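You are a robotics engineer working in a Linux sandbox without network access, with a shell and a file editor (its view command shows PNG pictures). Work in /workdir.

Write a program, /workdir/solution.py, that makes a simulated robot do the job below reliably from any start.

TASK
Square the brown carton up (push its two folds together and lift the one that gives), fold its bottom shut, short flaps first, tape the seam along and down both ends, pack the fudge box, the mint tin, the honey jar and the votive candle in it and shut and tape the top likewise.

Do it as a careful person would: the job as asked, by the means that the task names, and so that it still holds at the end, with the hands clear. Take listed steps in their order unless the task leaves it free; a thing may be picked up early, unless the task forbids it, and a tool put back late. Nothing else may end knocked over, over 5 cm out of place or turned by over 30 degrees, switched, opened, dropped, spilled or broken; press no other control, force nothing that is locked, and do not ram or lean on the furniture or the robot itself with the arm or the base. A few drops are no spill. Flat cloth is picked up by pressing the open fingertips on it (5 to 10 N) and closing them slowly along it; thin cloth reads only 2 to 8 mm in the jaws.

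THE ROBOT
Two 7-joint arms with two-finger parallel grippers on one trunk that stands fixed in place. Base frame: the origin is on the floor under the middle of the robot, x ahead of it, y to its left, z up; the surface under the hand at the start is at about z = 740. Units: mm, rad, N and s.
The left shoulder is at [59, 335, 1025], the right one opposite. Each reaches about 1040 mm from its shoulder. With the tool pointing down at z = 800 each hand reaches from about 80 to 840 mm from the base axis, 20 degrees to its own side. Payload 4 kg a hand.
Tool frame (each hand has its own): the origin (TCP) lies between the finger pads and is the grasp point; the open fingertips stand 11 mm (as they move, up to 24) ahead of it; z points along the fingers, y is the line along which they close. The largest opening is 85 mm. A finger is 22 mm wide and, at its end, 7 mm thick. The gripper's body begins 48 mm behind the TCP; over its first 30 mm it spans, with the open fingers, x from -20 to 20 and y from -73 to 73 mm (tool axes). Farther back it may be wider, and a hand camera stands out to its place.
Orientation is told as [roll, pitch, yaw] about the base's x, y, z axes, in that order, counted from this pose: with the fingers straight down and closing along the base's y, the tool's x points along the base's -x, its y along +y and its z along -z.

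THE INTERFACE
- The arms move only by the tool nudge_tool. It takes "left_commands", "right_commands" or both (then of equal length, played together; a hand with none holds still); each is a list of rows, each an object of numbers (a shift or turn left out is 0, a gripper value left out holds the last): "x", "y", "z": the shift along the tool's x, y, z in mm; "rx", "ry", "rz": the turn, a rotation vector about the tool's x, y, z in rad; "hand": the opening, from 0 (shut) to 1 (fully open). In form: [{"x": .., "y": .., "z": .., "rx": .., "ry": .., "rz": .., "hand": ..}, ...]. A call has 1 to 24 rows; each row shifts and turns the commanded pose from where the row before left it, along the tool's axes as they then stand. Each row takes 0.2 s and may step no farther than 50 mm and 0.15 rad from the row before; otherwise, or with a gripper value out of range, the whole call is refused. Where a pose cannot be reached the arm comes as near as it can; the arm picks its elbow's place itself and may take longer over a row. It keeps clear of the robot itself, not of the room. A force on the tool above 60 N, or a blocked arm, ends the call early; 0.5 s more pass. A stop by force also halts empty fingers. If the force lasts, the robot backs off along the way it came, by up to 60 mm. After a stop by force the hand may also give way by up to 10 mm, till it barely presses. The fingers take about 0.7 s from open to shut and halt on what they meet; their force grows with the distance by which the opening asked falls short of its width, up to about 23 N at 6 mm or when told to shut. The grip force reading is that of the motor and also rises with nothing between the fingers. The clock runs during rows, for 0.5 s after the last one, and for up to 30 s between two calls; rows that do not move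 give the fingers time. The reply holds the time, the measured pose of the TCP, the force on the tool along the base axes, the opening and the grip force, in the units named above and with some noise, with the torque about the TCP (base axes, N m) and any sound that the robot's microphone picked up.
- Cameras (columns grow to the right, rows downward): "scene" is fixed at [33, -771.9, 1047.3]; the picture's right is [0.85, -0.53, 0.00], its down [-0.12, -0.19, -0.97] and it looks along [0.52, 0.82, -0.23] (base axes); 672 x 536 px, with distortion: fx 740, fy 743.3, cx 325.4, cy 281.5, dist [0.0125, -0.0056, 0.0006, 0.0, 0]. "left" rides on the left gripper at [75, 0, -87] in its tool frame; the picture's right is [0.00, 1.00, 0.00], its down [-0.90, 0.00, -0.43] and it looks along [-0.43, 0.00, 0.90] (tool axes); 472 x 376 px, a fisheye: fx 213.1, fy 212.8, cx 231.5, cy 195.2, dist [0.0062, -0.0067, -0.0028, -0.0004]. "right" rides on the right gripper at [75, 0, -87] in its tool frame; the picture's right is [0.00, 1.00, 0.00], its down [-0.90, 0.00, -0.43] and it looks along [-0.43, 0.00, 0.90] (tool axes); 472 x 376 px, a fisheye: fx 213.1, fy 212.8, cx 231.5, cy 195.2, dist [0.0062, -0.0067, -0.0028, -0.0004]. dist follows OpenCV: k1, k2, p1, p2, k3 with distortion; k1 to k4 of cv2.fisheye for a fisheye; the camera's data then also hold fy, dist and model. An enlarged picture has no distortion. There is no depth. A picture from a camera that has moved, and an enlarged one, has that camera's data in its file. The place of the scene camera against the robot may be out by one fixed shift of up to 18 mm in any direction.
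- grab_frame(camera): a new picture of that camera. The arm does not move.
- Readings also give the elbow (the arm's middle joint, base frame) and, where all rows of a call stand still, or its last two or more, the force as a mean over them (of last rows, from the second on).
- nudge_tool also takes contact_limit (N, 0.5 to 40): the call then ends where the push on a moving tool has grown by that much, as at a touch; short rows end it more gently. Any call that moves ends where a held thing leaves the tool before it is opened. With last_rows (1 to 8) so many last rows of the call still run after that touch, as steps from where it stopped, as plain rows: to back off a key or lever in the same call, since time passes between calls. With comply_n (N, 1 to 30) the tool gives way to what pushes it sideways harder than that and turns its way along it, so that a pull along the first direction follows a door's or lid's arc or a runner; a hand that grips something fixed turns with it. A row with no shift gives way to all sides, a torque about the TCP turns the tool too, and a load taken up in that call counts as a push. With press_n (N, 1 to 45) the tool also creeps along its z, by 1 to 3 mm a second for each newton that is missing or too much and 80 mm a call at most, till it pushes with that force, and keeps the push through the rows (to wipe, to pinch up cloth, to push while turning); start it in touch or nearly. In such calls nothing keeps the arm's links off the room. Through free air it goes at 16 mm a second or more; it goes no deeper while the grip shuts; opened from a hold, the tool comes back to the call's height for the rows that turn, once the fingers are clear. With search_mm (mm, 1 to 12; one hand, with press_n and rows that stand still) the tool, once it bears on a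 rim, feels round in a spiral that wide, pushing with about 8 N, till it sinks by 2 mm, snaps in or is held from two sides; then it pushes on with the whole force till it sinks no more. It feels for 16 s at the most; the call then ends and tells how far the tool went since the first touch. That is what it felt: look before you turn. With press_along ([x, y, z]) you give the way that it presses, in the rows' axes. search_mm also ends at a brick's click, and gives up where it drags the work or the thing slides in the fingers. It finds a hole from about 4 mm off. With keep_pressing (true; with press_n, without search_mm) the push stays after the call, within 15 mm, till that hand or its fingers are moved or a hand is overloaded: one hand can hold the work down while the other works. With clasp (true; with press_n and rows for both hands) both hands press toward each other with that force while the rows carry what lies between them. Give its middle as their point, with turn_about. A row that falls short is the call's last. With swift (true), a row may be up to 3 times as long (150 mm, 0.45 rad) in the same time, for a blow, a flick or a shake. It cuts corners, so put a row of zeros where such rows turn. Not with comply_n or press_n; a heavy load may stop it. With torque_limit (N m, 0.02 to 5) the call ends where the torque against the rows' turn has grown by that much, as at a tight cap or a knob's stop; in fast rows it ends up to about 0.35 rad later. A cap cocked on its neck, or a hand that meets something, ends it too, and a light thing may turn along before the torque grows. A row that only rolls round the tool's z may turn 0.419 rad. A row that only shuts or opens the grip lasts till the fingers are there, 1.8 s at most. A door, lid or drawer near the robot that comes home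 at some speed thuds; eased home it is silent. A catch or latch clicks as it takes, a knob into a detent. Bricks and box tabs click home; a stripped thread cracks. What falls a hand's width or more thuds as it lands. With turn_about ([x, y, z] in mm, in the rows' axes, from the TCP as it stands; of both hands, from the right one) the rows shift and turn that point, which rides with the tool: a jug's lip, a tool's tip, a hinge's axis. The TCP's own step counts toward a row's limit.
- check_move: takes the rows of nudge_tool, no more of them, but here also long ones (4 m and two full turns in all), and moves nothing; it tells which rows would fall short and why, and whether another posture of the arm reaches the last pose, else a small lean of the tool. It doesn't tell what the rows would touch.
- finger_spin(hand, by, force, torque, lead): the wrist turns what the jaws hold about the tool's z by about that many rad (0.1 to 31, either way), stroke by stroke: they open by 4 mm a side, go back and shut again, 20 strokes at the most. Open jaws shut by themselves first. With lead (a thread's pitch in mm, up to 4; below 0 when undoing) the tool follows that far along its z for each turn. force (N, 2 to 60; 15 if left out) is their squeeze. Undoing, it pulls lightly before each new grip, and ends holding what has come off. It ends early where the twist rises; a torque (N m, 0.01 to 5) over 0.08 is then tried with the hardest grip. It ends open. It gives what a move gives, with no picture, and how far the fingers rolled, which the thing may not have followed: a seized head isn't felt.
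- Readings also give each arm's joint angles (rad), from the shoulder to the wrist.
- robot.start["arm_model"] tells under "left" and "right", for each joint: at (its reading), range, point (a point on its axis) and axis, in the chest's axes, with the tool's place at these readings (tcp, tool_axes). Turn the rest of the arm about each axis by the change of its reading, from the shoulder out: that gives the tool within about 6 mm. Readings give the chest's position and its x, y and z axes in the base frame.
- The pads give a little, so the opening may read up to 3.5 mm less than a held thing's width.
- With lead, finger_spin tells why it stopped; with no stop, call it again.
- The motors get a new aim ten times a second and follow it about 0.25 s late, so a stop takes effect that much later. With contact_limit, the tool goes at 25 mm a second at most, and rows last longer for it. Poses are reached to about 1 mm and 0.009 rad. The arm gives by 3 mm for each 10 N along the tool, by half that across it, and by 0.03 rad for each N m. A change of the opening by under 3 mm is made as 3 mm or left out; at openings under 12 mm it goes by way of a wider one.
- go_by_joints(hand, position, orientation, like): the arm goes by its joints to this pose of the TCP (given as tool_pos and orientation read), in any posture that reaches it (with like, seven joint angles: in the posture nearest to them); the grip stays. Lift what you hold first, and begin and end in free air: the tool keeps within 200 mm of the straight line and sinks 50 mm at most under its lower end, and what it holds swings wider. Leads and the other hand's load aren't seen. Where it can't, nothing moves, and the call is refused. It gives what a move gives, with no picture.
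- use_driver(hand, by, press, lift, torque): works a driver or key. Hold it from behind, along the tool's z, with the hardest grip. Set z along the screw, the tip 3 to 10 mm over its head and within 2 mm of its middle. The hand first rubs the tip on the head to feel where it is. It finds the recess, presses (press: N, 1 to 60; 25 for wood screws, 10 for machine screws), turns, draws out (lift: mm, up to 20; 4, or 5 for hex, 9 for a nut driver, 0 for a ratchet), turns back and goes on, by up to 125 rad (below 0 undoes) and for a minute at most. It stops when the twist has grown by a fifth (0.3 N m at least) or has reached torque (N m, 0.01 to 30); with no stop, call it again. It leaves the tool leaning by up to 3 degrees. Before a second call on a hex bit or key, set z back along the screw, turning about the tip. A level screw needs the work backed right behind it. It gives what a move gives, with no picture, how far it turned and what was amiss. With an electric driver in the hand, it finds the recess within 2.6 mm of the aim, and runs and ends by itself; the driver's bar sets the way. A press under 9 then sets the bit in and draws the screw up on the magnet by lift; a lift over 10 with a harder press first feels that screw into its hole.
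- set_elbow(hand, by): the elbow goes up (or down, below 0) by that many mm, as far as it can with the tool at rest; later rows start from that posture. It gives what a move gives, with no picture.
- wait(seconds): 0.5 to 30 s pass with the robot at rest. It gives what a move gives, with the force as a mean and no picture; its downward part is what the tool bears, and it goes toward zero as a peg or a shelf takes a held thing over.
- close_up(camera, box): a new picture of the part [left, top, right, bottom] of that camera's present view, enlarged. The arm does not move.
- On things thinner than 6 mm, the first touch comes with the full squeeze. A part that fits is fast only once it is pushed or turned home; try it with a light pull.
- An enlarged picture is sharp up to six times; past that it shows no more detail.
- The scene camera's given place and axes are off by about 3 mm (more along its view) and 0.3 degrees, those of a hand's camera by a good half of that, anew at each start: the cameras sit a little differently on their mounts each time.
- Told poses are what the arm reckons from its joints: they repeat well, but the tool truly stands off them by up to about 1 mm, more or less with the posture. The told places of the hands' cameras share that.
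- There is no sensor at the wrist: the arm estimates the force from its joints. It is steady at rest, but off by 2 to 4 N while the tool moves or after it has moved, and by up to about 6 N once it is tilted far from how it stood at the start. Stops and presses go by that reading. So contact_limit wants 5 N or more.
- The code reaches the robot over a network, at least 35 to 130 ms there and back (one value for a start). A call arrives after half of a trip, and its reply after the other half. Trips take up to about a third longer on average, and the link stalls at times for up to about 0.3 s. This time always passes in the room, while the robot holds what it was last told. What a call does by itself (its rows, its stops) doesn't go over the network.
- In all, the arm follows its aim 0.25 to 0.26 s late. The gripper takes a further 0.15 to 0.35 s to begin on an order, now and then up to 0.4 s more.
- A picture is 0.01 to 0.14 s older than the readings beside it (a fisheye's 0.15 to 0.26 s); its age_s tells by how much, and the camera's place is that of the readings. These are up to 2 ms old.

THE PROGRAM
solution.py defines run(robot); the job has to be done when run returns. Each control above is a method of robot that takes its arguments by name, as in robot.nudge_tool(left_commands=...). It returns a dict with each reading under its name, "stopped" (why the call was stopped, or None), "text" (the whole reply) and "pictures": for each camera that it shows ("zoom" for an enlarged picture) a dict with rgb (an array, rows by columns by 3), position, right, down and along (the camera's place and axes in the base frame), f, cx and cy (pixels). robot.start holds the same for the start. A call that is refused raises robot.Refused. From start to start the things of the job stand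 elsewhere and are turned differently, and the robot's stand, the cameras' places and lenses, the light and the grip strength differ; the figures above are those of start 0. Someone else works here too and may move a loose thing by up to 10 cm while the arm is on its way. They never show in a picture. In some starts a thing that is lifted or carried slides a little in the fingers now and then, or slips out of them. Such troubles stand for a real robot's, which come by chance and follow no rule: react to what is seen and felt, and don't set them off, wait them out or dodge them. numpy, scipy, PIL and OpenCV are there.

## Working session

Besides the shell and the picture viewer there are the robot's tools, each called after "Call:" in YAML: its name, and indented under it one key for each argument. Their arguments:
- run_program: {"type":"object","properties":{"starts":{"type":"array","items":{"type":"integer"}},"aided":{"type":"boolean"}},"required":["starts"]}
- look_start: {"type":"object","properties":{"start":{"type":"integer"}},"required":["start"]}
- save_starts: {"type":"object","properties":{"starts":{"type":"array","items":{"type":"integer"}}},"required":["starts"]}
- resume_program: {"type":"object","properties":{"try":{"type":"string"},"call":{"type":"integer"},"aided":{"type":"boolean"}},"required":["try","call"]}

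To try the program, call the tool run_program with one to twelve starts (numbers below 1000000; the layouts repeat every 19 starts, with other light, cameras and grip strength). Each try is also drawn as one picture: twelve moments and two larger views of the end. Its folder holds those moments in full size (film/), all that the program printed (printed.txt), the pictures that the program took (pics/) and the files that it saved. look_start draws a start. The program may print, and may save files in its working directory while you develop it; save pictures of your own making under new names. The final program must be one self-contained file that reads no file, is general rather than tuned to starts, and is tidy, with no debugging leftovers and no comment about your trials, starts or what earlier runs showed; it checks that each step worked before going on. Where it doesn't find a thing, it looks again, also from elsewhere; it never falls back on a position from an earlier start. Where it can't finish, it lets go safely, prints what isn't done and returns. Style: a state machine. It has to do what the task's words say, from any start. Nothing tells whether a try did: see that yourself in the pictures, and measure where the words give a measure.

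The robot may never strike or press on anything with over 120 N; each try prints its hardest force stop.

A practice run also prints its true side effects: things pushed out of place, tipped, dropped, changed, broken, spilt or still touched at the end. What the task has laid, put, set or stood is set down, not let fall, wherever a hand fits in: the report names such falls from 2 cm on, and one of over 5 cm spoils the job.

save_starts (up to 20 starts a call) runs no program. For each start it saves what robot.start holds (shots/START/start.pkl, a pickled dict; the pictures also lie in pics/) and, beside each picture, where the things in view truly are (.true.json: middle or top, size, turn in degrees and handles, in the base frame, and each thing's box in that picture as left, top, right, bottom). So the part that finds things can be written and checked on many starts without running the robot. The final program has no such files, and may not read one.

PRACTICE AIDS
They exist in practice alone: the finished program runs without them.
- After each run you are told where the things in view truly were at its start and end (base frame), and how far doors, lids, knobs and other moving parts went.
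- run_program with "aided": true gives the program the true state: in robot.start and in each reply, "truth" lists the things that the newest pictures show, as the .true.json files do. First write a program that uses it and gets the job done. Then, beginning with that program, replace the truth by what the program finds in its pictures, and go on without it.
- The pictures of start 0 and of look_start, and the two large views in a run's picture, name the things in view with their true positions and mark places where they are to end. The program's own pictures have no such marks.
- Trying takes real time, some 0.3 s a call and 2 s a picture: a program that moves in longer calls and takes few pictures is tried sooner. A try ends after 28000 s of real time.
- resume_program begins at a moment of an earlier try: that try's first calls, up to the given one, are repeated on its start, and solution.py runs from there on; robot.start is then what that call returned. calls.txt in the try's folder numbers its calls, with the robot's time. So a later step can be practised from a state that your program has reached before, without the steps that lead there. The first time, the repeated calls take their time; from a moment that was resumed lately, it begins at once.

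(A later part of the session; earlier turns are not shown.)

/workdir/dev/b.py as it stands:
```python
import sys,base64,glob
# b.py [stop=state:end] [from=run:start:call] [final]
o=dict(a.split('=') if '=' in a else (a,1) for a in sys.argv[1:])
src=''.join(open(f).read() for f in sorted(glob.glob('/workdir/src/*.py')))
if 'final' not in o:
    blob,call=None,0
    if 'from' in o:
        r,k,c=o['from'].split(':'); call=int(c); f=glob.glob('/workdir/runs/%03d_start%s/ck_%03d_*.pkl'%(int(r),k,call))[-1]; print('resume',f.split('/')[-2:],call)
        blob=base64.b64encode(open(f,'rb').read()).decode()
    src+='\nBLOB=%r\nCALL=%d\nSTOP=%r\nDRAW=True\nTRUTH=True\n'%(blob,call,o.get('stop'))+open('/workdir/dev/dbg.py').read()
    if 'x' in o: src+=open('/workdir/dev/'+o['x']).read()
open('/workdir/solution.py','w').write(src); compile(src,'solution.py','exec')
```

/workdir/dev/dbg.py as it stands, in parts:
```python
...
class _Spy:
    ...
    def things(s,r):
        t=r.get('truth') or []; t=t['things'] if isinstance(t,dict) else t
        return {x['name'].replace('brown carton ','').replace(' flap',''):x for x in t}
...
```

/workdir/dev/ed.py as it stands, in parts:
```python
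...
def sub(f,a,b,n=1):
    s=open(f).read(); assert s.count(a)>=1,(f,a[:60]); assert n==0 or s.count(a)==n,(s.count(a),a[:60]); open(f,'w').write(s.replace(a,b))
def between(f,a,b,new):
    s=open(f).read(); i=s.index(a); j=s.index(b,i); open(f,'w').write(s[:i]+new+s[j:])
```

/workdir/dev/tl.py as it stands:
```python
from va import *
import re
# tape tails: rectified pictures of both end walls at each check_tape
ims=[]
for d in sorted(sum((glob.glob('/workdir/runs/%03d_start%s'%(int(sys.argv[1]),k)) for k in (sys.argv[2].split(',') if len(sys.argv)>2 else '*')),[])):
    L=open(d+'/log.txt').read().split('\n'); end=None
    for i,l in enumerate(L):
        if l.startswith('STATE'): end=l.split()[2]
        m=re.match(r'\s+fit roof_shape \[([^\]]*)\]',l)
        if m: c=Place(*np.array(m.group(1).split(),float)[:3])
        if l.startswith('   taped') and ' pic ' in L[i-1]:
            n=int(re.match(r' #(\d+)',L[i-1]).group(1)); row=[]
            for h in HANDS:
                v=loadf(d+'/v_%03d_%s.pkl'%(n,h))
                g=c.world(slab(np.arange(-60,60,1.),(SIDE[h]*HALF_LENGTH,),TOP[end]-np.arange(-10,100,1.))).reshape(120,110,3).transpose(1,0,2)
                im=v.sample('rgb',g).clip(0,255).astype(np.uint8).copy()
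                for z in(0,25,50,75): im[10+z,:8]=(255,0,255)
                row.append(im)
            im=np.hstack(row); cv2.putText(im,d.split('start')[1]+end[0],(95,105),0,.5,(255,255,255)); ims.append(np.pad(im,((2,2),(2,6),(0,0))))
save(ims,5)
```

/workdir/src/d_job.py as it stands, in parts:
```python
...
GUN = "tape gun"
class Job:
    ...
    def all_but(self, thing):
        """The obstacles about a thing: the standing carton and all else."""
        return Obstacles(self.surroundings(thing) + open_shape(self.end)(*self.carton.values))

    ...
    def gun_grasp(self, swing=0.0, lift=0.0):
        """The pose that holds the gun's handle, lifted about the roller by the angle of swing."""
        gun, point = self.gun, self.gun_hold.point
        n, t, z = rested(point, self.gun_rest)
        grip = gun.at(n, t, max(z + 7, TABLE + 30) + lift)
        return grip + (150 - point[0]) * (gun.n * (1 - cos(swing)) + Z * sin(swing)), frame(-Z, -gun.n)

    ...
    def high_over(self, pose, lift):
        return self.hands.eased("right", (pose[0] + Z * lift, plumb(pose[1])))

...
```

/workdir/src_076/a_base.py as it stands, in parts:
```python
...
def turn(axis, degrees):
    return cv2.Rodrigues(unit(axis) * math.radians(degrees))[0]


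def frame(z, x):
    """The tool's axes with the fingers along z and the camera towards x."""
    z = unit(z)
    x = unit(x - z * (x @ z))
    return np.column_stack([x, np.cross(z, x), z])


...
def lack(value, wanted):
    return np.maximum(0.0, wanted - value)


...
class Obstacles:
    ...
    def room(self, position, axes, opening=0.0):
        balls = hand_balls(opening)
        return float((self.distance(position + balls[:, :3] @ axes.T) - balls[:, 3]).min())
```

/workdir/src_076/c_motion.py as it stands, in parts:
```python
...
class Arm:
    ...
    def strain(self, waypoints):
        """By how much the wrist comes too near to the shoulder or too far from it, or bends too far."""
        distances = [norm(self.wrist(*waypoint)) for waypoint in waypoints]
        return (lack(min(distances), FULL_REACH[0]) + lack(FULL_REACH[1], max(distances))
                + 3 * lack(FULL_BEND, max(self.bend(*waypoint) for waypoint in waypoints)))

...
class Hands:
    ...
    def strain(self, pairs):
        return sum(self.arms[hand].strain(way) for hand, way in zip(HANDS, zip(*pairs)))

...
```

```bash
cd /workdir && grep -vE "fit|pic" runs/077_start101/log.txt | sed -n 1,60p | cut -c1-200; cd dev; python3 tl.py 77; OMP_NUM_THREADS=1 python3 fk2.py -v 44 | cut -c1-170 | tail -40
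```

```text
STATE flip_gun bottom call 244 carton [ 443.9 -198.9    6.1] station [ 440. -200.    0.]
 #245 t451 flip_gun:1451  R F[-0 0 0] e[-0 0 2] g55 q[-0.5 1.0 0.4 0.8 -0.5 1.2 -1.8] E[373 -496 1252] 
 #246 t452 flip_gun:1451  R F[0 -2 -2] e[0 -1 1] g55 q[-0.5 1.2 0.4 0.6 -0.5 1.1 -1.8] E[396 -526 1185] 
 #247 t456 feel_down:1461  R F[-1 -0 3] e[0 1 -0] g55 q[-0.5 1.2 0.3 0.7 -0.5 0.9 -1.8] E[406 -528 1159] 
 #248 t457 shut_on_gun:1466  R F[1 2 5] e[2 2 3] g22 q[-0.5 1.2 0.3 0.7 -0.5 1.0 -1.8] E[406 -529 1158] 
 #250 t464 flip_gun:1454  R F[-0 2 -1] e[0 1 -1] g22 q[-0.3 0.5 0.5 1.0 -0.2 1.7 -1.9] E[246 -398 1396] 
 #251 t465 flip_gun:1454  R F[-0 2 -1] e[0 0 -1] g22 q[-0.3 0.5 0.5 0.9 -0.2 1.8 -1.9] E[241 -394 1399] 
 #252 t470 swing_gun_clear:1381  R F[-1 1 -1] e[-1 0 -2] g22 q[-0.5 0.4 -0.0 1.0 0.0 1.8 0.5] E[202 -414 1412] 
 #253 t471 carry_gun:1499  R F[-1 2 -1] e[-1 1 -1] g22 q[-0.5 0.4 -0.0 1.0 0.0 1.8 0.5] E[203 -415 1412] 
 #254 t475 return_gun:1512  R F[-1 -2 -4] e[0 1 -0] g22 q[-0.9 -0.0 0.2 2.2 -1.5 0.9 2.0] E[47 -323 1445] 
 #256 t480 carry_gun:1499  R F[-0 2 -1] e[0 1 0] g22 q[-0.5 0.4 -0.0 1.0 0.0 1.8 0.5] E[199 -413 1413] 
 #257 t486 return_gun:1517  R F[-0 2 -2] e[0 1 -1] g22 q[-0.2 0.4 0.5 1.1 -0.2 1.7 -2.2] E[213 -371 1415] 
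 #258 t487 return_gun:1517  R F[-1 1 -1] e[-0 1 -1] g22 q[-0.2 0.4 0.5 1.4 -0.2 1.4 -2.3] E[218 -366 1413] 
 #259 t493 return_gun:1518  R F[1 1 3] e[-1 1 -0] g22 q[-0.5 0.5 0.4 2.1 -0.4 0.6 -1.8] E[241 -436 1390] 
 #260 t494 return_gun:1518  R F[-0 4 16] e[-0 0 5] g22 q[-0.5 0.6 0.3 2.1 -0.4 0.5 -1.8] E[263 -456 1372] 
 #261 t497 return_gun:1520  R F[0 2 2] e[-0 -0 4] g56 q[-0.5 0.6 0.3 2.1 -0.4 0.5 -1.8] E[263 -455 1372] 
 #263 t500 return_gun:1521  R F[0 2 1] e[-1 1 -2] g56 q[-0.3 0.1 0.6 1.7 -0.1 1.4 -2.1] E[110 -350 1442] 
STATE spot_gun bottom call 263 carton [ 443.9 -198.9    6.1] station [ 440. -200.    0.]
 #264 t502 spot_gun:1391  L F[-1 -1 -0] e[-0 -0 0] g85 q[-0.5 0.4 -1.4 1.6 0.4 1.5 -0.9] E[199 416 1413] R F[-1 1 4] e[-1 -0 -1] g56 q[-0.3 0.4 0.5 1.9 -0.2 1.0 -2.1] E[200 -378 1419] 
STATE tape bottom call 266 carton [ 443.9 -198.9    6.1] station [ 440. -200.    0.]
 #267 t504 take_gun:1474  R F[-1 2 4] e[-1 1 -2] g56 q[-0.3 0.4 0.5 1.8 -0.2 1.0 -2.1] E[204 -379 1417] 
 #268 t509 feel_down:1461  R F[0 0 -0] e[-1 -0 -0] g56 q[-0.4 0.6 0.4 2.0 -0.3 0.7 -2.0] E[267 -415 1381] 
 #271 t513 feel_down:1461  R F[0 0 1] e[0 -0 -0] g56 q[-0.4 0.7 0.4 2.0 -0.4 0.5 -1.9] E[296 -439 1356] 
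 #274 t515 shut_on_gun:1466  R F[1 1 0] e[0 -0 0] g22 q[-0.4 0.7 0.4 2.0 -0.4 0.5 -1.9] E[297 -438 1356] 
 #276 t519 take_gun:1481  R F[-0 -0 -5] e[0 0 0] g22 q[-0.3 0.4 0.5 1.8 -0.2 1.0 -2.1] E[212 -379 1414] 
 #277 t521 take_gun:1482  R F[0 0 -5] e[0 -0 -0] g22 q[-0.2 0.2 0.6 1.3 -0.1 1.6 -2.2] E[153 -359 1434] 
 #278 t522 carry_gun:1499  R F[1 0 -2] e[-68 -18 -24] g0 q[-0.3 0.3 0.4 1.2 -0.1 1.7 -1.5] E[165 -369 1430]  
    TXT heard: thud 
    TXT stopped in row 7 (right hand): the held thing left the tool; the commanded pose is now the measured one
SETBACK Setback('the tape gun slipped out of the right hand')
 #281 t526 rise:989  L F[0 -0 -0] e[0 0 0] g85 q[-0.5 0.4 -1.4 1.6 0.4 1.5 -0.9] E[199 416 1413] 
 #282 t527 rise:989  R F[0 0 -2] e[0 0 0] g0 q[-0.3 0.3 0.4 1.2 -0.1 1.7 -1.5] E[165 -369 1430] 
 #283 t528 rise:989  L F[0 0 -0] e[-0 0 0] g85 q[-0.5 0.4 -1.4 1.6 0.4 1.5 -0.9] E[199 416 1413] 
STATE spot_gun bottom call 283 carton [ 443.9 -198.9    6.1] station [ 440. -200.    0.]
 #284 t530 spot_gun:1391  L F[0 -0 0] e[-0 -0 0] g85 q[-0.5 0.4 -1.4 1.6 0.4 1.5 -0.9] E[199 416 1413] R F[0 0 -1] e[-0 -0 -0] g56 q[-0.3 0.4 0.5 1.8 -0.2 1.0 -2.1] E[209 -376 1416] 
SETBACK Setback('the tape gun does not lie where it did')
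 #288 t534 rise:989  L F[0 -0 0] e[0 0 0] g85 q[-0.5 0.4 -1.4 1.6 0.4 1.5 -0.9] E[199 416 1413] 
 #289 t536 rise:989  R F[1 0 -2] e[-1 1 0] g56 q[-0.2 0.2 0.6 1.6 -0.1 1.4 -2.2] E[159 -358 1433] 
 #290 t536 rise:989  L F[0 -0 -0] e[0 0 0] g85 q[-0.5 0.4 -1.4 1.6 0.4 1.5 -0.9] E[199 416 1413] 
STATE seek_gun bottom call 290 carton [ 443.9 -198.9    6.1] station [ 440. -200.    0.]
 #291 t541 overviews:1048  L F[1 1 1] e[-0 1 0] g85 q[-0.6 0.4 -1.4 1.5 0.4 1.6 -0.8] E[184 421 1417] R F[1 -1 -1] e[-2 1 -1] g85 q[0.2 0.1 -0.0 1.6 0.0 1.5 -0.3] E[86 -329 1445] 
 #295 t546 look_down:1035  L F[-0 0 -0] e[-1 1 -0] g85 q[-0.5 0.4 -1.4 1.6 0.4 1.5 -0.9] E[197 416 1413] R F[0 1 -0] e[0 1 -0] g85 q[-0.1 0.0 0.3 1.9 -0.0 1.2 0.4] E[67 -336 1445] 
 #298 t549 look_down:1035  L F[0 1 0] e[0 1 -0] g85 q[-0.5 0.4 -1.4 1.6 0.4 1.5 -0.9] E[198 416 1413] R F[0 -0 -1] e[1 -1 0] g85 q[-0.5 0.3 0.5 1.5 -0.2 1.3 1.0] E[179 -402 1422] 
STATE flip_gun bottom call 300 carton [ 443.9 -198.9    6.1] station [ 440. -200.    0.]
 #301 t554 flip_gun:1451  R F[1 -1 1] e[0 -2 -0] g55 q[-0.5 0.4 0.3 2.2 -0.2 0.6 1.1] E[195 -403 1417] 
 #302 t557 feel_down:1461  R F[-2 -0 -2] e[0 0 -0] g55 q[-0.6 0.6 0.2 2.3 -0.4 0.3 1.2] E[245 -458 1380] 
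 #303 t559 shut_on_gun:1466  R F[-2 -1 -2] e[0 -0 -0] g22 q[-0.6 0.6 0.2 2.3 -0.4 0.3 1.2] E[245 -458 1380] 
 #305 t564 flip_gun:1454  R F[-2 -1 -6] e[-1 1 -0] g22 q[-0.3 -0.0 0.4 1.5 0.0 1.6 0.8] E[53 -334 1446] 
 #306 t566 swing_gun_clear:1381  R F[-1 -0 -5] e[-1 2 0] g22 q[-0.3 0.4 0.4 1.0 -0.2 1.8 0.6] E[219 -381 1411] 
 #307 t567 carry_gun:1499  R F[-1 -1 -4] e[-2 1 0] g22 q[-0.3 0.4 0.4 1.0 -0.2 1.8 0.6] E[220 -381 1411] 
 #308 t570 return_gun:1512  R F[-2 -4 -7] e[-1 1 -1] g22 q[-0.4 -0.0 0.6 2.2 -1.5 0.9 2.0] E[42 -329 1445] 
 #310 t576 carry_gun:1499  R F[-0 -1 -5] e[-1 2 1] g22 q[-0.4 0.4 0.2 1.0 -0.1 1.8 0.6] E[209 -390 1414] 
 #311 t581 return_gun:1517  R F[-1 -1 -6] e[-0 1 -1] g22 q[-0.1 0.4 0.8 1.1 -0.3 1.7 -2.1] E[238 -347 1406] 
 #312 t582 return_gun:1517  R F[-1 -1 -5] e[-1 1 -1] g22 q[-0.0 0.4 0.8 1.4 -0.3 1.4 -2.1] E[246 -339 1402] 
 #313 t588 return_gun:1518  R F[-3 -1 1] e[-0 1 -1] g22 q[-0.3 0.6 0.6 2.1 -0.6 0.6 -1.6] E[274 -407 1379] 
 #314 t589 return_gun:1518  R F[-4 1 26] e[1 -0 10] g22 q[-0.4 0.6 0.6 2.1 -0.7 0.5 -1.5] E[287 -428 1365] 
 #315 t591 return_gun:1520  R F[-2 -1 -1] e[2 -1 10] g56 q[-0.4 0.6 0.6 2.1 -0.7 0.5 -1.5] E[288 -427 1365] 
 #317 t594 return_gun:1521  R F[-1 -2 -1] e[-1 1 -2] g56 q[-0.0 0.2 0.9 1.7 -0.1 1.4 -2.0] E[130 -338 1440] 
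STATE spot_gun bottom call 317 carton [ 443.9 -198.9    6.1] station [ 440. -200.    0.]
 #318 t596 spot_gun:1391  L F[1 -2 1] e[-1 -0 -0] g85 q[-0.5 0.4 -1.4 1.6 0.4 1.5 -0.9] E[198 415 1413] R F[-1 -1 0] e[0 1 -1] g56 q[-0.1 0.4 0.8 1.8 -0.4 1.0 -1.9] E[234 -348 1408] 
  L q[ 0.3  0.1 -0.2  1.6  0.   1.4 -0.5] E[ 114.  316. 1442.] R q[-0.7  0.4 -0.3  0.9  0.1  1.8  0.4] E[ 194. -442. 1408.]
b:spot_gun:1391  L q[ 0.3  0.1 -0.2  1.6  0.   1.4 -0.5] E[ 114.  316. 1442.] R q[-0.5  0.3  0.2  1.8 -0.1  1.  -2.3] E[ 175. -403. 1423.]
b:spot_gun:1391  L q[ 0.3  0.1 -0.2  1.6  0.   1.4 -0.5] E[ 114.  316. 1442.] R q[-0.8 -0.  -0.2  2.  -0.   1.2  1. ] E[  44. -321. 1445.]
b:spot_gun:1391  L q[ 0.3  0.1 -0.2  1.6  0.   1.4 -0.5] E[ 114.  316. 1442.] R q[-0.4 -0.2  0.1  2.2  0.   1.2  3.1] E[ -26. -299. 1436.]
b:take_gun:1474  R q[-1.3  0.2 -0.9  2.2  0.1  1.1  2.9] E[  69. -406. 1439.]
b:feel_down:1461  R q[-1.1  0.5 -0.7  2.3  0.4  0.7  2.6] E[ 142. -509. 1396.]
b:feel_down:1461  R q[-1.   0.6 -0.6  2.4  0.6  0.5  2.5] E[ 193. -538. 1365.]
b:shut_on_gun:1466  R q[-1.   0.6 -0.6  2.4  0.6  0.5  2.5] E[ 193. -538. 1365.]
b:take_gun:1481  R q[-2.2  0.2 -1.7  2.3  0.2  0.9  2.9] E[  16. -374. 1441.]
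b:take_gun:1482  R q[-2.5  0.4 -2.4  1.8  0.3  1.7  2.6] E[ -81. -417. 1412.]
b:carry_gun:1499  R q[-3.1 -0.7 -1.5  1.  -0.8  2.   1.1] E[ 341. -294. 1336.]
tape (bottom): no way
b:rise:989  R q[-3.1 -0.7 -1.6  0.9 -0.8  2.   1. ] E[ 324. -295. 1350.]
b:rise:991  R q[-3.1 -0.7 -1.6  0.9 -0.8  2.   1. ] E[ 323. -295. 1352.]
b:rise:991  L q[ 0.3  0.1 -0.2  1.6  0.   1.4 -0.5] E[ 114.  316. 1442.]
b:rise:989  L q[ 0.3  0.1 -0.2  1.6  0.   1.4 -0.5] E[ 114.  316. 1442.]
b:rise:989  R q[-3.1 -0.7 -1.6  0.9 -0.8  2.   1. ] E[ 320. -295. 1354.]
b:carry_gun:1499  R q[-3.1 -0.7 -1.5  1.  -0.8  2.   1.1] E[ 341. -294. 1336.]
letting go: no way
Not done: square the carton up, fold the bottom shut, turn the carton over, pack the fudge box, pack the mint tin, pack the honey jar, pack the votive candle, fold the to
44 FAIL C(440 -200) G(298 -459 -33) flat room  ['short r b:carry_gun:1499 q[-3.1 -0.7 -1.5  1.  -0.8  2.   1.1] E[ 341. -294. 1336.]'] 0
```

View /workdir/runs/077_start101/film.png

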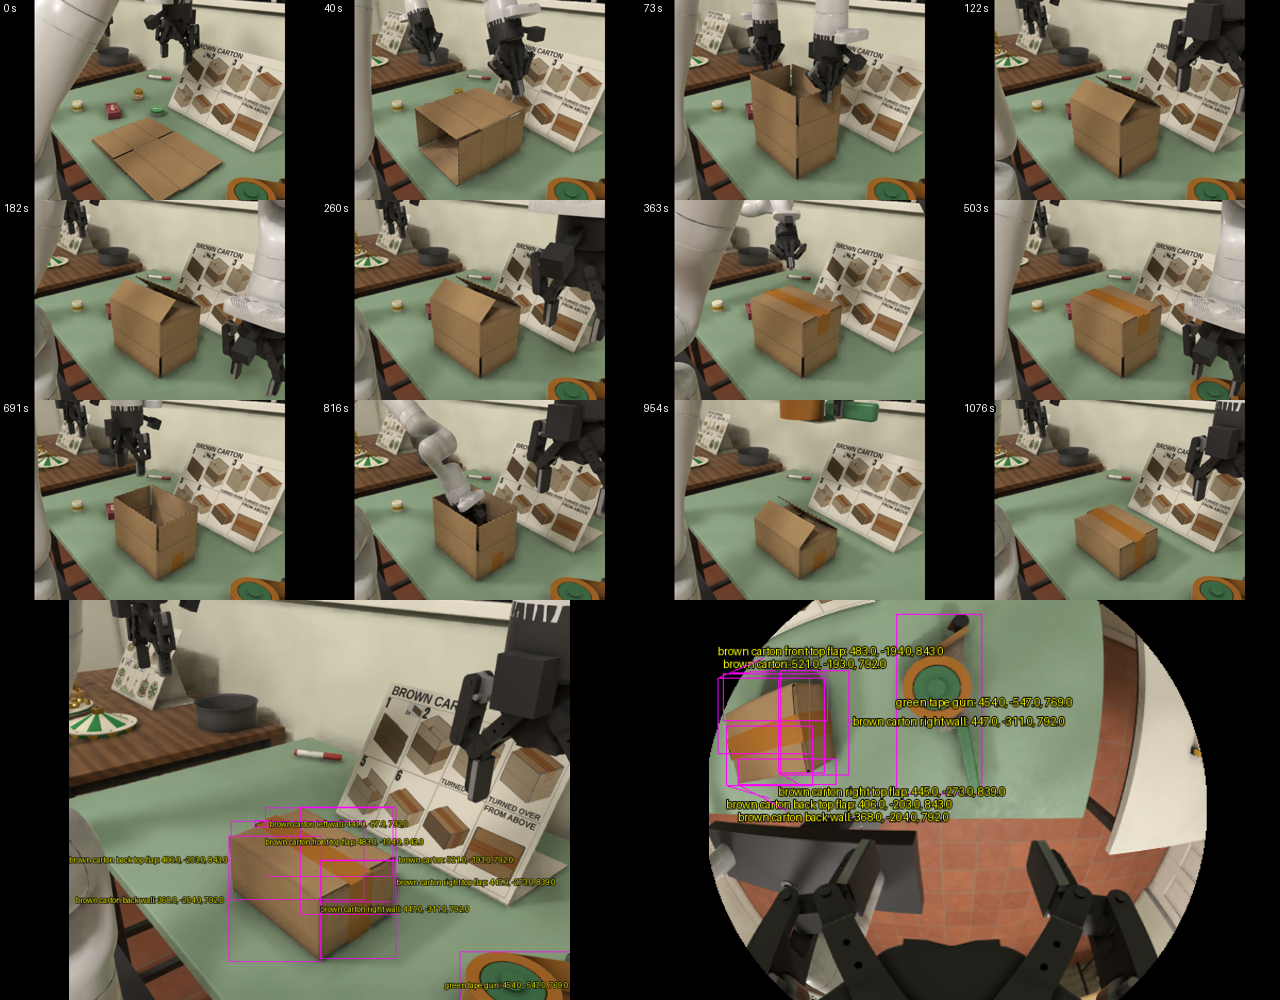

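```bash
cd /workdir/dev && cat > e1.py <<'E'
from ed import *
between(D,'''        things, arm, gun = self.all_but(GUN), self.hands.arms["right"], self.gun
''','''    def high_over(''','''        things, arm, gun = self.all_but(GUN), self.hands.arms["right"], self.gun

        def pose(tilt, lean):
            axes = turn(gun.n, tilt) @ turn(gun.t, lean) @ frame(-Z, facing * gun.n)
            return self.gun_grasp(0, abs(tilt) / 5)[0], axes, 55

        def cost(angles):
            return arm.strain([pose(*angles)]) + lack(things.room(*pose(*angles)), 10) + abs(angles[0])
        return pose(*min(product((0, -15, 15), (0, -15, 15, -30, 30)), key=cost))

''')
E
cat ed.py; python3 e1.py; grep -n -A18 "def handle_grasp" ../src/d_job.py; python3 b.py; (OMP_NUM_THREADS=1 timeout 500 python3 fk2.py 0 160)
```

```text
import re
A,B,C,D=('/workdir/src/%s.py'%n for n in('a_base','b_vision','c_motion','d_job'))
def sub(f,a,b,n=1):
    s=open(f).read(); assert s.count(a)>=1,(f,a[:60]); assert n==0 or s.count(a)==n,(s.count(a),a[:60]); open(f,'w').write(s.replace(a,b))
def between(f,a,b,new):
    s=open(f).read(); i=s.index(a); j=s.index(b,i); open(f,'w').write(s[:i]+new+s[j:])
527:    def handle_grasp(self, facing):
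528-        """The waypoint at the resting gun's handle, leaning if it must; facing is 1 for the camera over the roll."""
529-        things, arm, gun = self.all_but(GUN), self.hands.arms["right"], self.gun
530-
531-        def pose(tilt, lean):
532-            axes = turn(gun.n, tilt) @ turn(gun.t, lean) @ frame(-Z, facing * gun.n)
533-            return self.gun_grasp(0, abs(tilt) / 5)[0], axes, 55
534-
535-        def cost(angles):
536-            return arm.strain([pose(*angles)]) + lack(things.room(*pose(*angles)), 10) + abs(angles[0])
537-        return pose(*min(product((0, -15, 15), (0, -15, 15, -30, 30)), key=cost))
538-
539-    def high_over(self, pose, lift):
540-        return self.hands.eased("right", (pose[0] + Z * lift, plumb(pose[1])))
541-
542-    def flip_gun(self):
543-        """Let the gun that lies upside down hang by its handle's end, and lay it on its other face."""
544-        hands, self.gun_hold, self.resume = self.hands, END_HOLD, "spot_gun"
545-        pose = self.handle_grasp(1)
5 FAIL C(450 -250) G(626 -783 5) on its roll room  ['short r t:topple_gun:1424 q[-0.6  1.3  2.4  0.  -2.4  1.9  0.7] E[ 385. -574. 1135.]'] 8
44 FAIL C(440 -200) G(298 -459 -33) flat room  ['short r b:carry_gun:1503 q[-3.1 -0.7 -1.5  1.  -0.8  2.   1.1] E[ 341. -294. 1336.]'] 2
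55 FAIL C(440 -210) G(639 -775 -101) on its roll room  ['short r t:topple_gun:1424 q[-0.7  1.3  1.6  0.  -1.6  1.9 -1.1] E[ 371. -591. 1137.]'] 8
79 ok C(440 -200) G(681 -365 152) flat room [-12, 't:feel_down:1465'] [] 0
82 FAIL C(440 -200) G(718 -757 -101) on its roller room  ['short r b:topple_gun:1424 q[-0.6  1.2  0.9  0.  -0.8  1.9  2. ] E[ 381. -559. 1172.]'] 8
118 FAIL C(390 -160) G(686 -758 -80) on its roller room  [] 9
123 ok C(440 -170) G(567 -326 -100) flat room [-2, 't:feel_down:1465'] [] 0
133 FAIL C(440 -200) G(708 -586 -50) on its roller room  ['short r t:topple_gun:1424 q[-0.4  1.3  1.3  0.  -1.3  1.8  2.7] E[ 435. -488. 1131.]'] 2
147 FAIL C(390 -220) G(714 -741 47) on its roller room  ['short r t:topple_gun:1424 q[-0.5  1.2  1.8  0.  -1.8  1.9 -1.8] E[ 407. -528. 1157.]'] 8
```

```bash
cd /workdir/dev && cat > e1.py <<'E'
from ed import *
sub(D,"+ lack(things.room(*pose(*angles)), 10) + abs(angles[0])","+ 3 * lack(things.room(*pose(*angles)), 10) + abs(angles[0])")
E
python3 e1.py; python3 b.py; (OMP_NUM_THREADS=1 timeout 500 python3 fk2.py 60 130)
```

```text
79 ok C(440 -200) G(681 -365 152) flat room [-1, 't:feel_down:1465'] [] 0
82 FAIL C(440 -200) G(718 -757 -101) on its roller room  ['short r b:topple_gun:1424 q[-0.6  1.2  0.9  0.  -0.8  1.9  2. ] E[ 381. -559. 1172.]'] 8
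118 FAIL C(390 -160) G(686 -758 -80) on its roller room  [] 9
123 ok C(440 -170) G(567 -326 -100) flat room [-2, 't:feel_down:1465'] [] 0
```

Call:
run_program:
  starts: [108,109,110,111,112,113,114,115,116,117,118,119]

```text
start 108: the program ran to its end; ended at 843 s after 445 calls; force stops 0; side effects: none; picture: runs/078_start108/film.png
truly, at the start (base frame, mm): brown carton middle [344.0, -186.0, 742.0], turned -71.0 degrees; fudge box middle [607.0, 204.0, 755.0], turned -28.0 degrees; brown carton inside top [301.0, -200.0, 818.0], turned -71.0 degrees; mint tin middle [345.0, 160.0, 752.0], turned -91.0 degrees; honey jar middle [438.0, 36.0, 761.0], turned -8.0 degrees; votive candle middle [536.0, -82.0, 759.0], turned 161.0 degrees; brown carton back top flap middle [476.0, -299.0, 751.0], turned to 0.0 degrees (shut 90.0, open 0.0); brown carton back wall middle [392.0, -328.0, 751.0], turned to 178.0 degrees (shut 90.0, open 0.0); brown carton right wall middle [403.0, -361.0, 744.0], turned to 2.0 degrees (shut 90.0, open 0.0); green tape gun middle [430.0, -526.0, 769.0], turned 24.0 degrees; brown carton back bottom flap middle [307.0, -356.0, 751.0], turned to 0.0 degrees (shut 90.0, open 0.0); brown carton right bottom flap middle [322.0, -388.0, 744.0], turned to -0.0 degrees (shut 90.0, open 0.0); brown carton front top flap middle [428.0, -157.0, 742.0], turned to 0.0 degrees (shut 90.0, open 0.0); brown carton left top flap middle [413.0, -125.0, 748.0], turned to 0.0 degrees (shut 90.0, open 0.0); brown carton left wall middle [332.0, -152.0, 748.0], turned to 2.0 degrees (shut 90.0, open 0.0); leaflet middle [721.0, -124.0, 873.0], turned -98.0 degrees
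truly, at the end (base frame, mm): brown carton middle [484.0, -256.0, 792.0], turned -90.0 degrees; green tape gun middle [438.0, -521.0, 769.0], turned 23.0 degrees; brown carton left top flap middle [409.0, -186.0, 839.0], turned to 90.2 degrees (shut 90.0, open 0.0); brown carton right top flap middle [406.0, -333.0, 839.0], turned to 90.7 degrees (shut 90.0, open 0.0); brown carton left wall middle [407.0, -147.0, 792.0], turned to 87.5 degrees (shut 90.0, open 0.0); brown carton right wall middle [408.0, -371.0, 792.0], turned to 87.5 degrees (shut 90.0, open 0.0); brown carton back top flap middle [369.0, -263.0, 843.0], turned to 90.2 degrees (shut 90.0, open 0.0); brown carton front top flap middle [446.0, -256.0, 843.0], turned to 90.3 degrees (shut 90.0, open 0.0)
truly, parts that move: brown carton back top flap turns from 90 (shut) to 0 (open) degrees: 0 at the start, 0 to 90.3 on the way, 90.2 at the end; brown carton back wall turns from 90 (shut) to 0 (open) degrees: 178 at the start, 45 to 178 on the way, 92.5 at the end; brown carton right wall turns from 90 (shut) to 0 (open) degrees: 2 at the start, 2 to 135 on the way, 87.5 at the end; brown carton back bottom flap turns from 90 (shut) to 0 (open) degrees: 0 at the start, 0 to 90.4 on the way, 90 at the end; brown carton right bottom flap turns from 90 (shut) to 0 (open) degrees: -0 at the start, -0 to 153 on the way, 89.7 at the end; brown carton front top flap turns from 90 (shut) to 0 (open) degrees: 0 at the start, 0 to 90.3 on the way, 90.3 at the end; brown carton left top flap turns from 90 (shut) to 0 (open) degrees: 0 at the start, 0 to 149.1 on the way, 90.2 at the end; brown carton left wall turns from 90 (shut) to 0 (open) degrees: 2 at the start, 2 to 135 on the way, 87.5 at the end
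tape (top): the tape gun slipped out of the right hand
spot_gun (top): the tape gun does not lie where it did
flip_gun (top): the tape gun slipped out of the right hand
spot_gun (top): the tape gun does not lie where it did
The carton is packed and taped.

start 109: the program ran to its end; ended at 840 s after 469 calls; force stops 0; side effects: none; picture: runs/078_start109/film.png
truly, at the start (base frame, mm): brown carton middle [324.0, -93.0, 742.0], turned -72.0 degrees; fudge box middle [590.0, 67.0, 755.0], turned 159.0 degrees; brown carton inside top [281.0, -107.0, 818.0], turned -72.0 degrees; mint tin middle [319.0, 152.0, 752.0], turned 27.0 degrees; honey jar middle [421.0, 113.0, 761.0], turned -176.0 degrees; votive candle middle [372.0, 280.0, 759.0], turned -97.0 degrees; leaflet middle [670.0, -221.0, 873.0], turned -87.0 degrees; brown carton back top flap middle [454.0, -209.0, 751.0], turned to 0.0 degrees (shut 90.0, open 0.0); brown carton back wall middle [370.0, -236.0, 751.0], turned to 178.0 degrees (shut 90.0, open 0.0); brown carton front top flap middle [408.0, -66.0, 742.0], turned to 0.0 degrees (shut 90.0, open 0.0); brown carton left top flap middle [394.0, -34.0, 748.0], turned to 0.0 degrees (shut 90.0, open 0.0); brown carton back bottom flap middle [285.0, -263.0, 751.0], turned to 0.0 degrees (shut 90.0, open 0.0); brown carton left wall middle [313.0, -60.0, 748.0], turned to 2.0 degrees (shut 90.0, open 0.0); brown carton front bottom flap middle [239.0, -121.0, 742.0], turned to 0.0 degrees (shut 90.0, open 0.0); brown carton left bottom flap middle [232.0, -86.0, 748.0], turned to 0.0 degrees (shut 90.0, open 0.0); green tape gun middle [415.0, -564.0, 769.0], turned -6.0 degrees
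truly, at the end (base frame, mm): brown carton middle [463.0, -203.0, 792.0], turned -89.0 degrees; green tape gun middle [421.0, -566.0, 769.0], turned -6.0 degrees; brown carton right top flap middle [387.0, -282.0, 839.0], turned to 90.6 degrees (shut 90.0, open 0.0); brown carton left top flap middle [386.0, -135.0, 838.0], turned to 92.4 degrees (shut 90.0, open 0.0); brown carton right wall middle [389.0, -320.0, 792.0], turned to 87.5 degrees (shut 90.0, open 0.0); brown carton left wall middle [383.0, -96.0, 792.0], turned to 87.5 degrees (shut 90.0, open 0.0); brown carton back top flap middle [348.0, -212.0, 843.0], turned to 90.2 degrees (shut 90.0, open 0.0); brown carton front top flap middle [425.0, -204.0, 843.0], turned to 90.4 degrees (shut 90.0, open 0.0)
truly, parts that move: brown carton back top flap turns from 90 (shut) to 0 (open) degrees: 0 at the start, 0 to 90.4 on the way, 90.2 at the end; brown carton back wall turns from 90 (shut) to 0 (open) degrees: 178 at the start, 45 to 178 on the way, 92.5 at the end; brown carton front top flap turns from 90 (shut) to 0 (open) degrees: 0 at the start, 0 to 90.4 on the way, 90.4 at the end; brown carton left top flap turns from 90 (shut) to 0 (open) degrees: 0 at the start, 0 to 153.5 on the way, 92.4 at the end; brown carton back bottom flap turns from 90 (shut) to 0 (open) degrees: 0 at the start, 0 to 90.4 on the way, 90 at the end; brown carton left wall turns from 90 (shut) to 0 (open) degrees: 2 at the start, 2 to 135 on the way, 87.5 at the end; brown carton front bottom flap turns from 90 (shut) to 0 (open) degrees: 0 at the start, 0 to 90.4 on the way, 90 at the end; brown carton left bottom flap turns from 90 (shut) to 0 (open) degrees: 0 at the start, 0 to 153 on the way, 89.7 at the end
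pack (top): the mint tin slipped out of the left hand
pack (top): the votive candle has been moved
tape (top): the tape gun slipped out of the right hand
spot_gun (top): the tape gun does not lie where it did
The carton is packed and taped.

start 110: the program ran to its end; ended at 912 s after 506 calls; force stops 0; side effects: none; picture: runs/078_start110/film.png
truly, at the start (base frame, mm): brown carton middle [485.0, -156.0, 742.0], turned -80.0 degrees; fudge box middle [581.0, 67.0, 755.0], turned 152.0 degrees; brown carton inside top [441.0, -164.0, 818.0], turned -80.0 degrees; mint tin middle [319.0, 51.0, 752.0], turned -99.0 degrees; honey jar middle [428.0, 45.0, 761.0], turned -162.0 degrees; votive candle middle [312.0, 131.0, 759.0], turned 59.0 degrees; brown carton back bottom flap middle [424.0, -320.0, 751.0], turned to 0.0 degrees (shut 90.0, open 0.0); brown carton right bottom flap middle [434.0, -354.0, 744.0], turned to -0.0 degrees (shut 90.0, open 0.0); brown carton back wall middle [512.0, -304.0, 751.0], turned to 178.0 degrees (shut 90.0, open 0.0); brown carton right wall middle [518.0, -339.0, 744.0], turned to 2.0 degrees (shut 90.0, open 0.0); brown carton left top flap middle [562.0, -107.0, 748.0], turned to 0.0 degrees (shut 90.0, open 0.0); green tape gun middle [425.0, -534.0, 769.0], turned 15.0 degrees; brown carton back top flap middle [599.0, -288.0, 751.0], turned to 0.0 degrees (shut 90.0, open 0.0); brown carton front bottom flap middle [397.0, -172.0, 742.0], turned to 0.0 degrees (shut 90.0, open 0.0); brown carton left wall middle [478.0, -122.0, 748.0], turned to 2.0 degrees (shut 90.0, open 0.0); brown carton right top flap middle [601.0, -323.0, 744.0], turned to -0.0 degrees (shut 90.0, open 0.0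)
truly, at the end (base frame, mm): brown carton middle [526.0, -194.0, 792.0], turned -90.0 degrees; green tape gun middle [426.0, -539.0, 769.0], turned 15.0 degrees; brown carton right top flap middle [448.0, -271.0, 839.0], turned to 90.6 degrees (shut 90.0, open 0.0); brown carton left top flap middle [451.0, -123.0, 839.0], turned to 90.7 degrees (shut 90.0, open 0.0); brown carton right wall middle [449.0, -309.0, 792.0], turned to 87.4 degrees (shut 90.0, open 0.0); brown carton left wall middle [449.0, -85.0, 792.0], turned to 87.4 degrees (shut 90.0, open 0.0); brown carton back top flap middle [411.0, -200.0, 843.0], turned to 90.2 degrees (shut 90.0, open 0.0); brown carton front top flap middle [488.0, -194.0, 843.0], turned to 90.3 degrees (shut 90.0, open 0.0); brown carton back wall middle [372.0, -200.0, 792.0], turned to 92.6 degrees (shut 90.0, open 0.0)
truly, parts that move: brown carton back bottom flap turns from 90 (shut) to 0 (open) degrees: 0 at the start, 0 to 90.4 on the way, 90 at the end; brown carton right bottom flap turns from 90 (shut) to 0 (open) degrees: -0 at the start, -0 to 153.6 on the way, 89.7 at the end; brown carton back wall turns from 90 (shut) to 0 (open) degrees: 178 at the start, 45 to 178 on the way, 92.6 at the end; brown carton right wall turns from 90 (shut) to 0 (open) degrees: 2 at the start, 2 to 135 on the way, 87.4 at the end; brown carton left top flap turns from 90 (shut) to 0 (open) degrees: 0 at the start, 0 to 150.9 on the way, 90.7 at the end; brown carton back top flap turns from 90 (shut) to 0 (open) degrees: 0 at the start, -0.2 to 90.4 on the way, 90.2 at the end; brown carton front bottom flap turns from 90 (shut) to 0 (open) degrees: 0 at the start, 0 to 90.4 on the way, 90 at the end; brown carton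 left wall turns from 90 (shut) to 0 (open) degrees: 2 at the start, 2 to 135 on the way, 87.4 at the end
pack (top): the mint tin slipped out of the left hand
tape (top): the tape gun slipped out of the right hand
spot_gun (top): the tape gun does not lie where it did
flip_gun (top): the tape gun slipped out of the right hand
spot_gun (top): the tape gun does not lie where it did
The carton is packed and taped.

start 111: the program ran to its end; ended at 761 s after 402 calls; force stops 0; side effects: none; picture: runs/078_start111/film.png
truly, at the start (base frame, mm): brown carton middle [445.0, -203.0, 742.0], turned -88.0 degrees; fudge box middle [530.0, 53.0, 755.0], turned -156.0 degrees; brown carton inside top [401.0, -205.0, 818.0], turned -88.0 degrees; mint tin middle [419.0, 113.0, 752.0], turned 61.0 degrees; honey jar middle [504.0, 241.0, 761.0], turned -96.0 degrees; votive candle middle [416.0, -24.0, 759.0], turned 36.0 degrees; brown carton back wall middle [451.0, -353.0, 751.0], turned to 178.0 degrees (shut 90.0, open 0.0); brown carton back top flap middle [540.0, -349.0, 751.0], turned to 0.0 degrees (shut 90.0, open 0.0); brown carton right wall middle [452.0, -388.0, 744.0], turned to 2.0 degrees (shut 90.0, open 0.0); brown carton back bottom flap middle [362.0, -356.0, 751.0], turned to 0.0 degrees (shut 90.0, open 0.0); brown carton right bottom flap middle [367.0, -391.0, 744.0], turned to -0.0 degrees (shut 90.0, open 0.0); leaflet middle [706.0, -240.0, 873.0], turned -90.0 degrees; green tape gun middle [464.0, -574.0, 769.0], turned -1.0 degrees; brown carton front top flap middle [534.0, -200.0, 742.0], turned to 0.0 degrees (shut 90.0, open 0.0); brown carton left wall middle [444.0, -168.0, 748.0], turned to 2.0 degrees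 (shut 90.0, open 0.0); brown carton left top flap middle [529.0, -165.0, 748.0], turned to 0.0 degrees (shut 90.0, open 0.0)
truly, at the end (base frame, mm): brown carton middle [506.0, -222.0, 792.0], turned -88.0 degrees; green tape gun middle [471.0, -577.0, 769.0], turned 0.0 degrees; brown carton right top flap middle [430.0, -301.0, 839.0], turned to 90.7 degrees (shut 90.0, open 0.0); brown carton left top flap middle [429.0, -154.0, 838.0], turned to 91.2 degrees (shut 90.0, open 0.0); brown carton right wall middle [433.0, -339.0, 792.0], turned to 87.5 degrees (shut 90.0, open 0.0); brown carton left wall middle [427.0, -116.0, 792.0], turned to 87.5 degrees (shut 90.0, open 0.0); brown carton back top flap middle [391.0, -232.0, 843.0], turned to 90.2 degrees (shut 90.0, open 0.0); brown carton front top flap middle [468.0, -223.0, 843.0], turned to 90.3 degrees (shut 90.0, open 0.0); brown carton back wall middle [353.0, -233.0, 792.0], turned to 92.5 degrees (shut 90.0, open 0.0)
truly, parts that move: brown carton back wall turns from 90 (shut) to 0 (open) degrees: 178 at the start, 45 to 178 on the way, 92.5 at the end; brown carton back top flap turns from 90 (shut) to 0 (open) degrees: 0 at the start, 0 to 90.4 on the way, 90.2 at the end; brown carton right wall turns from 90 (shut) to 0 (open) degrees: 2 at the start, 2 to 135 on the way, 87.5 at the end; brown carton back bottom flap turns from 90 (shut) to 0 (open) degrees: 0 at the start, 0 to 90.4 on the way, 90 at the end; brown carton right bottom flap turns from 90 (shut) to 0 (open) degrees: -0 at the start, -0 to 153.4 on the way, 89.7 at the end; brown carton front top flap turns from 90 (shut) to 0 (open) degrees: 0 at the start, 0 to 90.4 on the way, 90.3 at the end; brown carton left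 wall turns from 90 (shut) to 0 (open) degrees: 2 at the start, 2 to 135 on the way, 87.5 at the end; brown carton left top flap turns from 90 (shut) to 0 (open) degrees: 0 at the start, 0 to 151.6 on the way, 91.2 at the end
pack (top): the mint tin has been moved
pack (top): the mint tin is not where it was
The carton is packed and taped.

start 112: the program ran to its end; ended at 746 s after 380 calls; force stops 0; side effects: none; picture: runs/078_start112/film.png
truly, at the start (base frame, mm): brown carton middle [444.0, -214.0, 742.0], turned -93.0 degrees; fudge box middle [352.0, 119.0, 755.0], turned -146.0 degrees; brown carton inside top [400.0, -211.0, 818.0], turned -93.0 degrees; mint tin middle [416.0, -1.0, 752.0], turned -93.0 degrees; honey jar middle [381.0, 242.0, 761.0], turned 90.0 degrees; votive candle middle [523.0, 44.0, 759.0], turned 50.0 degrees; brown carton back top flap middle [524.0, -369.0, 751.0], turned to 0.0 degrees (shut 90.0, open 0.0); brown carton back wall middle [435.0, -364.0, 751.0], turned to 178.0 degrees (shut 90.0, open 0.0); green tape gun middle [446.0, -563.0, 769.0], turned 19.0 degrees; brown carton back bottom flap middle [347.0, -358.0, 751.0], turned to 0.0 degrees (shut 90.0, open 0.0); brown carton front top flap middle [533.0, -219.0, 742.0], turned to 0.0 degrees (shut 90.0, open 0.0); brown carton left top flap middle [531.0, -184.0, 748.0], turned to 0.0 degrees (shut 90.0, open 0.0); brown carton left wall middle [446.0, -179.0, 748.0], turned to 2.0 degrees (shut 90.0, open 0.0); leaflet middle [766.0, -133.0, 873.0], turned -71.0 degrees; brown carton front bottom flap middle [356.0, -209.0, 742.0], turned to 0.0 degrees (shut 90.0, open 0.0); brown carton left bottom flap middle [362.0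, -174.0, 748.0], turned to 0.0 degrees (shut 90.0, open 0.0)
truly, at the end (base frame, mm): brown carton middle [514.0, -200.0, 792.0], turned -88.0 degrees; green tape gun middle [451.0, -568.0, 769.0], turned 18.0 degrees; brown carton right top flap middle [439.0, -279.0, 839.0], turned to 90.6 degrees (shut 90.0, open 0.0); brown carton right wall middle [441.0, -318.0, 792.0], turned to 87.5 degrees (shut 90.0, open 0.0); brown carton left top flap middle [437.0, -132.0, 838.0], turned to 92.0 degrees (shut 90.0, open 0.0); brown carton left wall middle [434.0, -94.0, 792.0], turned to 87.5 degrees (shut 90.0, open 0.0); brown carton back top flap middle [399.0, -210.0, 843.0], turned to 90.2 degrees (shut 90.0, open 0.0); brown carton front top flap middle [476.0, -201.0, 843.0], turned to 90.4 degrees (shut 90.0, open 0.0); brown carton back wall middle [361.0, -211.0, 792.0], turned to 92.5 degrees (shut 90.0, open 0.0)
truly, parts that move: brown carton back top flap turns from 90 (shut) to 0 (open) degrees: 0 at the start, 0 to 90.4 on the way, 90.2 at the end; brown carton back wall turns from 90 (shut) to 0 (open) degrees: 178 at the start, 45 to 178 on the way, 92.5 at the end; brown carton back bottom flap turns from 90 (shut) to 0 (open) degrees: 0 at the start, 0 to 90.4 on the way, 90 at the end; brown carton front top flap turns from 90 (shut) to 0 (open) degrees: 0 at the start, 0 to 90.4 on the way, 90.4 at the end; brown carton left top flap turns from 90 (shut) to 0 (open) degrees: 0 at the start, 0 to 152.8 on the way, 92 at the end; brown carton left wall turns from 90 (shut) to 0 (open) degrees: 2 at the start, 2 to 135 on the way, 87.5 at the end; brown carton front bottom flap turns from 90 (shut) to 0 (open) degrees: 0 at the start, 0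 to 90.3 on the way, 90 at the end; brown carton left bottom flap turns from 90 (shut) to 0 (open) degrees: 0 at the start, 0 to 150.7 on the way, 89.7 at the end
The carton is packed and taped.

start 113: the program ran to its end; ended at 683 s after 377 calls; force stops 0; side effects: none; picture: runs/078_start113/film.png
truly, at the start (base frame, mm): brown carton middle [426.0, -175.0, 742.0], turned -100.0 degrees; fudge box middle [563.0, 183.0, 755.0], turned -95.0 degrees; brown carton inside top [382.0, -167.0, 818.0], turned -100.0 degrees; mint tin middle [288.0, 199.0, 752.0], turned -7.0 degrees; honey jar middle [516.0, 86.0, 761.0], turned 23.0 degrees; votive candle middle [509.0, -9.0, 759.0], turned 11.0 degrees; brown carton back top flap middle [488.0, -338.0, 751.0], turned to 0.0 degrees (shut 90.0, open 0.0); brown carton back wall middle [400.0, -323.0, 751.0], turned to 178.0 degrees (shut 90.0, open 0.0); brown carton front top flap middle [513.0, -190.0, 742.0], turned to 0.0 degrees (shut 90.0, open 0.0); brown carton left top flap middle [515.0, -155.0, 748.0], turned to 0.0 degrees (shut 90.0, open 0.0); brown carton left wall middle [432.0, -140.0, 748.0], turned to 2.0 degrees (shut 90.0, open 0.0); brown carton back bottom flap middle [313.0, -308.0, 751.0], turned to 0.0 degrees (shut 90.0, open 0.0); brown carton right bottom flap middle [311.0, -343.0, 744.0], turned to -0.0 degrees (shut 90.0, open 0.0); brown carton front bottom flap middle [338.0, -160.0, 742.0], turned to 0.0 degrees (shut 90.0, open 0.0); leaflet middle [729.0, -200.0, 873.0], turned -90.0 degrees; brown carton left bottom flap middle [348.0, -126.0, 748.0], turned to 0.0 degrees (shut 90.0, open 0.0)
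truly, at the end (base frame, mm): brown carton middle [519.0, -203.0, 792.0], turned -88.0 degrees; green tape gun middle [396.0, -542.0, 769.0], turned 10.0 degrees; brown carton left top flap middle [442.0, -135.0, 838.0], turned to 91.2 degrees (shut 90.0, open 0.0); brown carton right top flap middle [444.0, -283.0, 839.0], turned to 90.6 degrees (shut 90.0, open 0.0); brown carton left wall middle [439.0, -97.0, 792.0], turned to 87.4 degrees (shut 90.0, open 0.0); brown carton right wall middle [447.0, -321.0, 792.0], turned to 87.4 degrees (shut 90.0, open 0.0); brown carton back top flap middle [404.0, -213.0, 843.0], turned to 90.2 degrees (shut 90.0, open 0.0); brown carton front top flap middle [481.0, -204.0, 843.0], turned to 90.3 degrees (shut 90.0, open 0.0)
truly, parts that move: brown carton back top flap turns from 90 (shut) to 0 (open) degrees: 0 at the start, 0 to 90.4 on the way, 90.2 at the end; brown carton back wall turns from 90 (shut) to 0 (open) degrees: 178 at the start, 45 to 178 on the way, 92.6 at the end; brown carton front top flap turns from 90 (shut) to 0 (open) degrees: 0 at the start, 0 to 90.3 on the way, 90.3 at the end; brown carton left top flap turns from 90 (shut) to 0 (open) degrees: 0 at the start, 0 to 151.6 on the way, 91.2 at the end; brown carton left wall turns from 90 (shut) to 0 (open) degrees: 2 at the start, 2 to 135 on the way, 87.4 at the end; brown carton back bottom flap turns from 90 (shut) to 0 (open) degrees: 0 at the start, 0 to 90.3 on the way, 90 at the end; brown carton right bottom flap turns from 90 (shut) to 0 (open) degrees: -0 at the start, -0 to 150.4 on the way, 89.7 at the end; brown carton front bottom flap turns from 90 (shut) to 0 (open) degrees: 0 at the start, 0 to 90.4 on the way, 90 at the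 end
pack (top): the mint tin has been moved
The carton is packed and taped.

start 114: the program ran to its end; ended at 737 s after 379 calls; force stops 0; side effects: none; picture: runs/078_start114/film.png
truly, at the start (base frame, mm): brown carton middle [431.0, -118.0, 742.0], turned -86.0 degrees; fudge box middle [535.0, 70.0, 755.0], turned -25.0 degrees; brown carton inside top [386.0, -121.0, 818.0], turned -86.0 degrees; mint tin middle [408.0, 101.0, 752.0], turned 139.0 degrees; honey jar middle [459.0, 184.0, 761.0], turned -97.0 degrees; votive candle middle [539.0, 174.0, 759.0], turned -90.0 degrees; brown carton back top flap middle [530.0, -261.0, 751.0], turned to 0.0 degrees (shut 90.0, open 0.0); brown carton back wall middle [442.0, -268.0, 751.0], turned to 178.0 degrees (shut 90.0, open 0.0); brown carton right top flap middle [529.0, -297.0, 744.0], turned to -0.0 degrees (shut 90.0, open 0.0); brown carton right wall middle [444.0, -303.0, 744.0], turned to 2.0 degrees (shut 90.0, open 0.0); brown carton front top flap middle [519.0, -112.0, 742.0], turned to 0.0 degrees (shut 90.0, open 0.0); brown carton back bottom flap middle [353.0, -274.0, 751.0], turned to 0.0 degrees (shut 90.0, open 0.0); brown carton left top flap middle [513.0, -77.0, 748.0], turned to 0.0 degrees (shut 90.0, open 0.0); brown carton right bottom flap middle [359.0, -309.0, 744.0], turned to -0.0 degrees (shut 90.0, open 0.0); brown carton left wall middle [428.0, -83.0, 748.0], turned to 2.0 degrees (shut 90.0, open 0.0); brown carton front bottom flap middle [342.0, -125.0, 742.0], turned to 0.0 degrees (shut 90.0, open 0.0)
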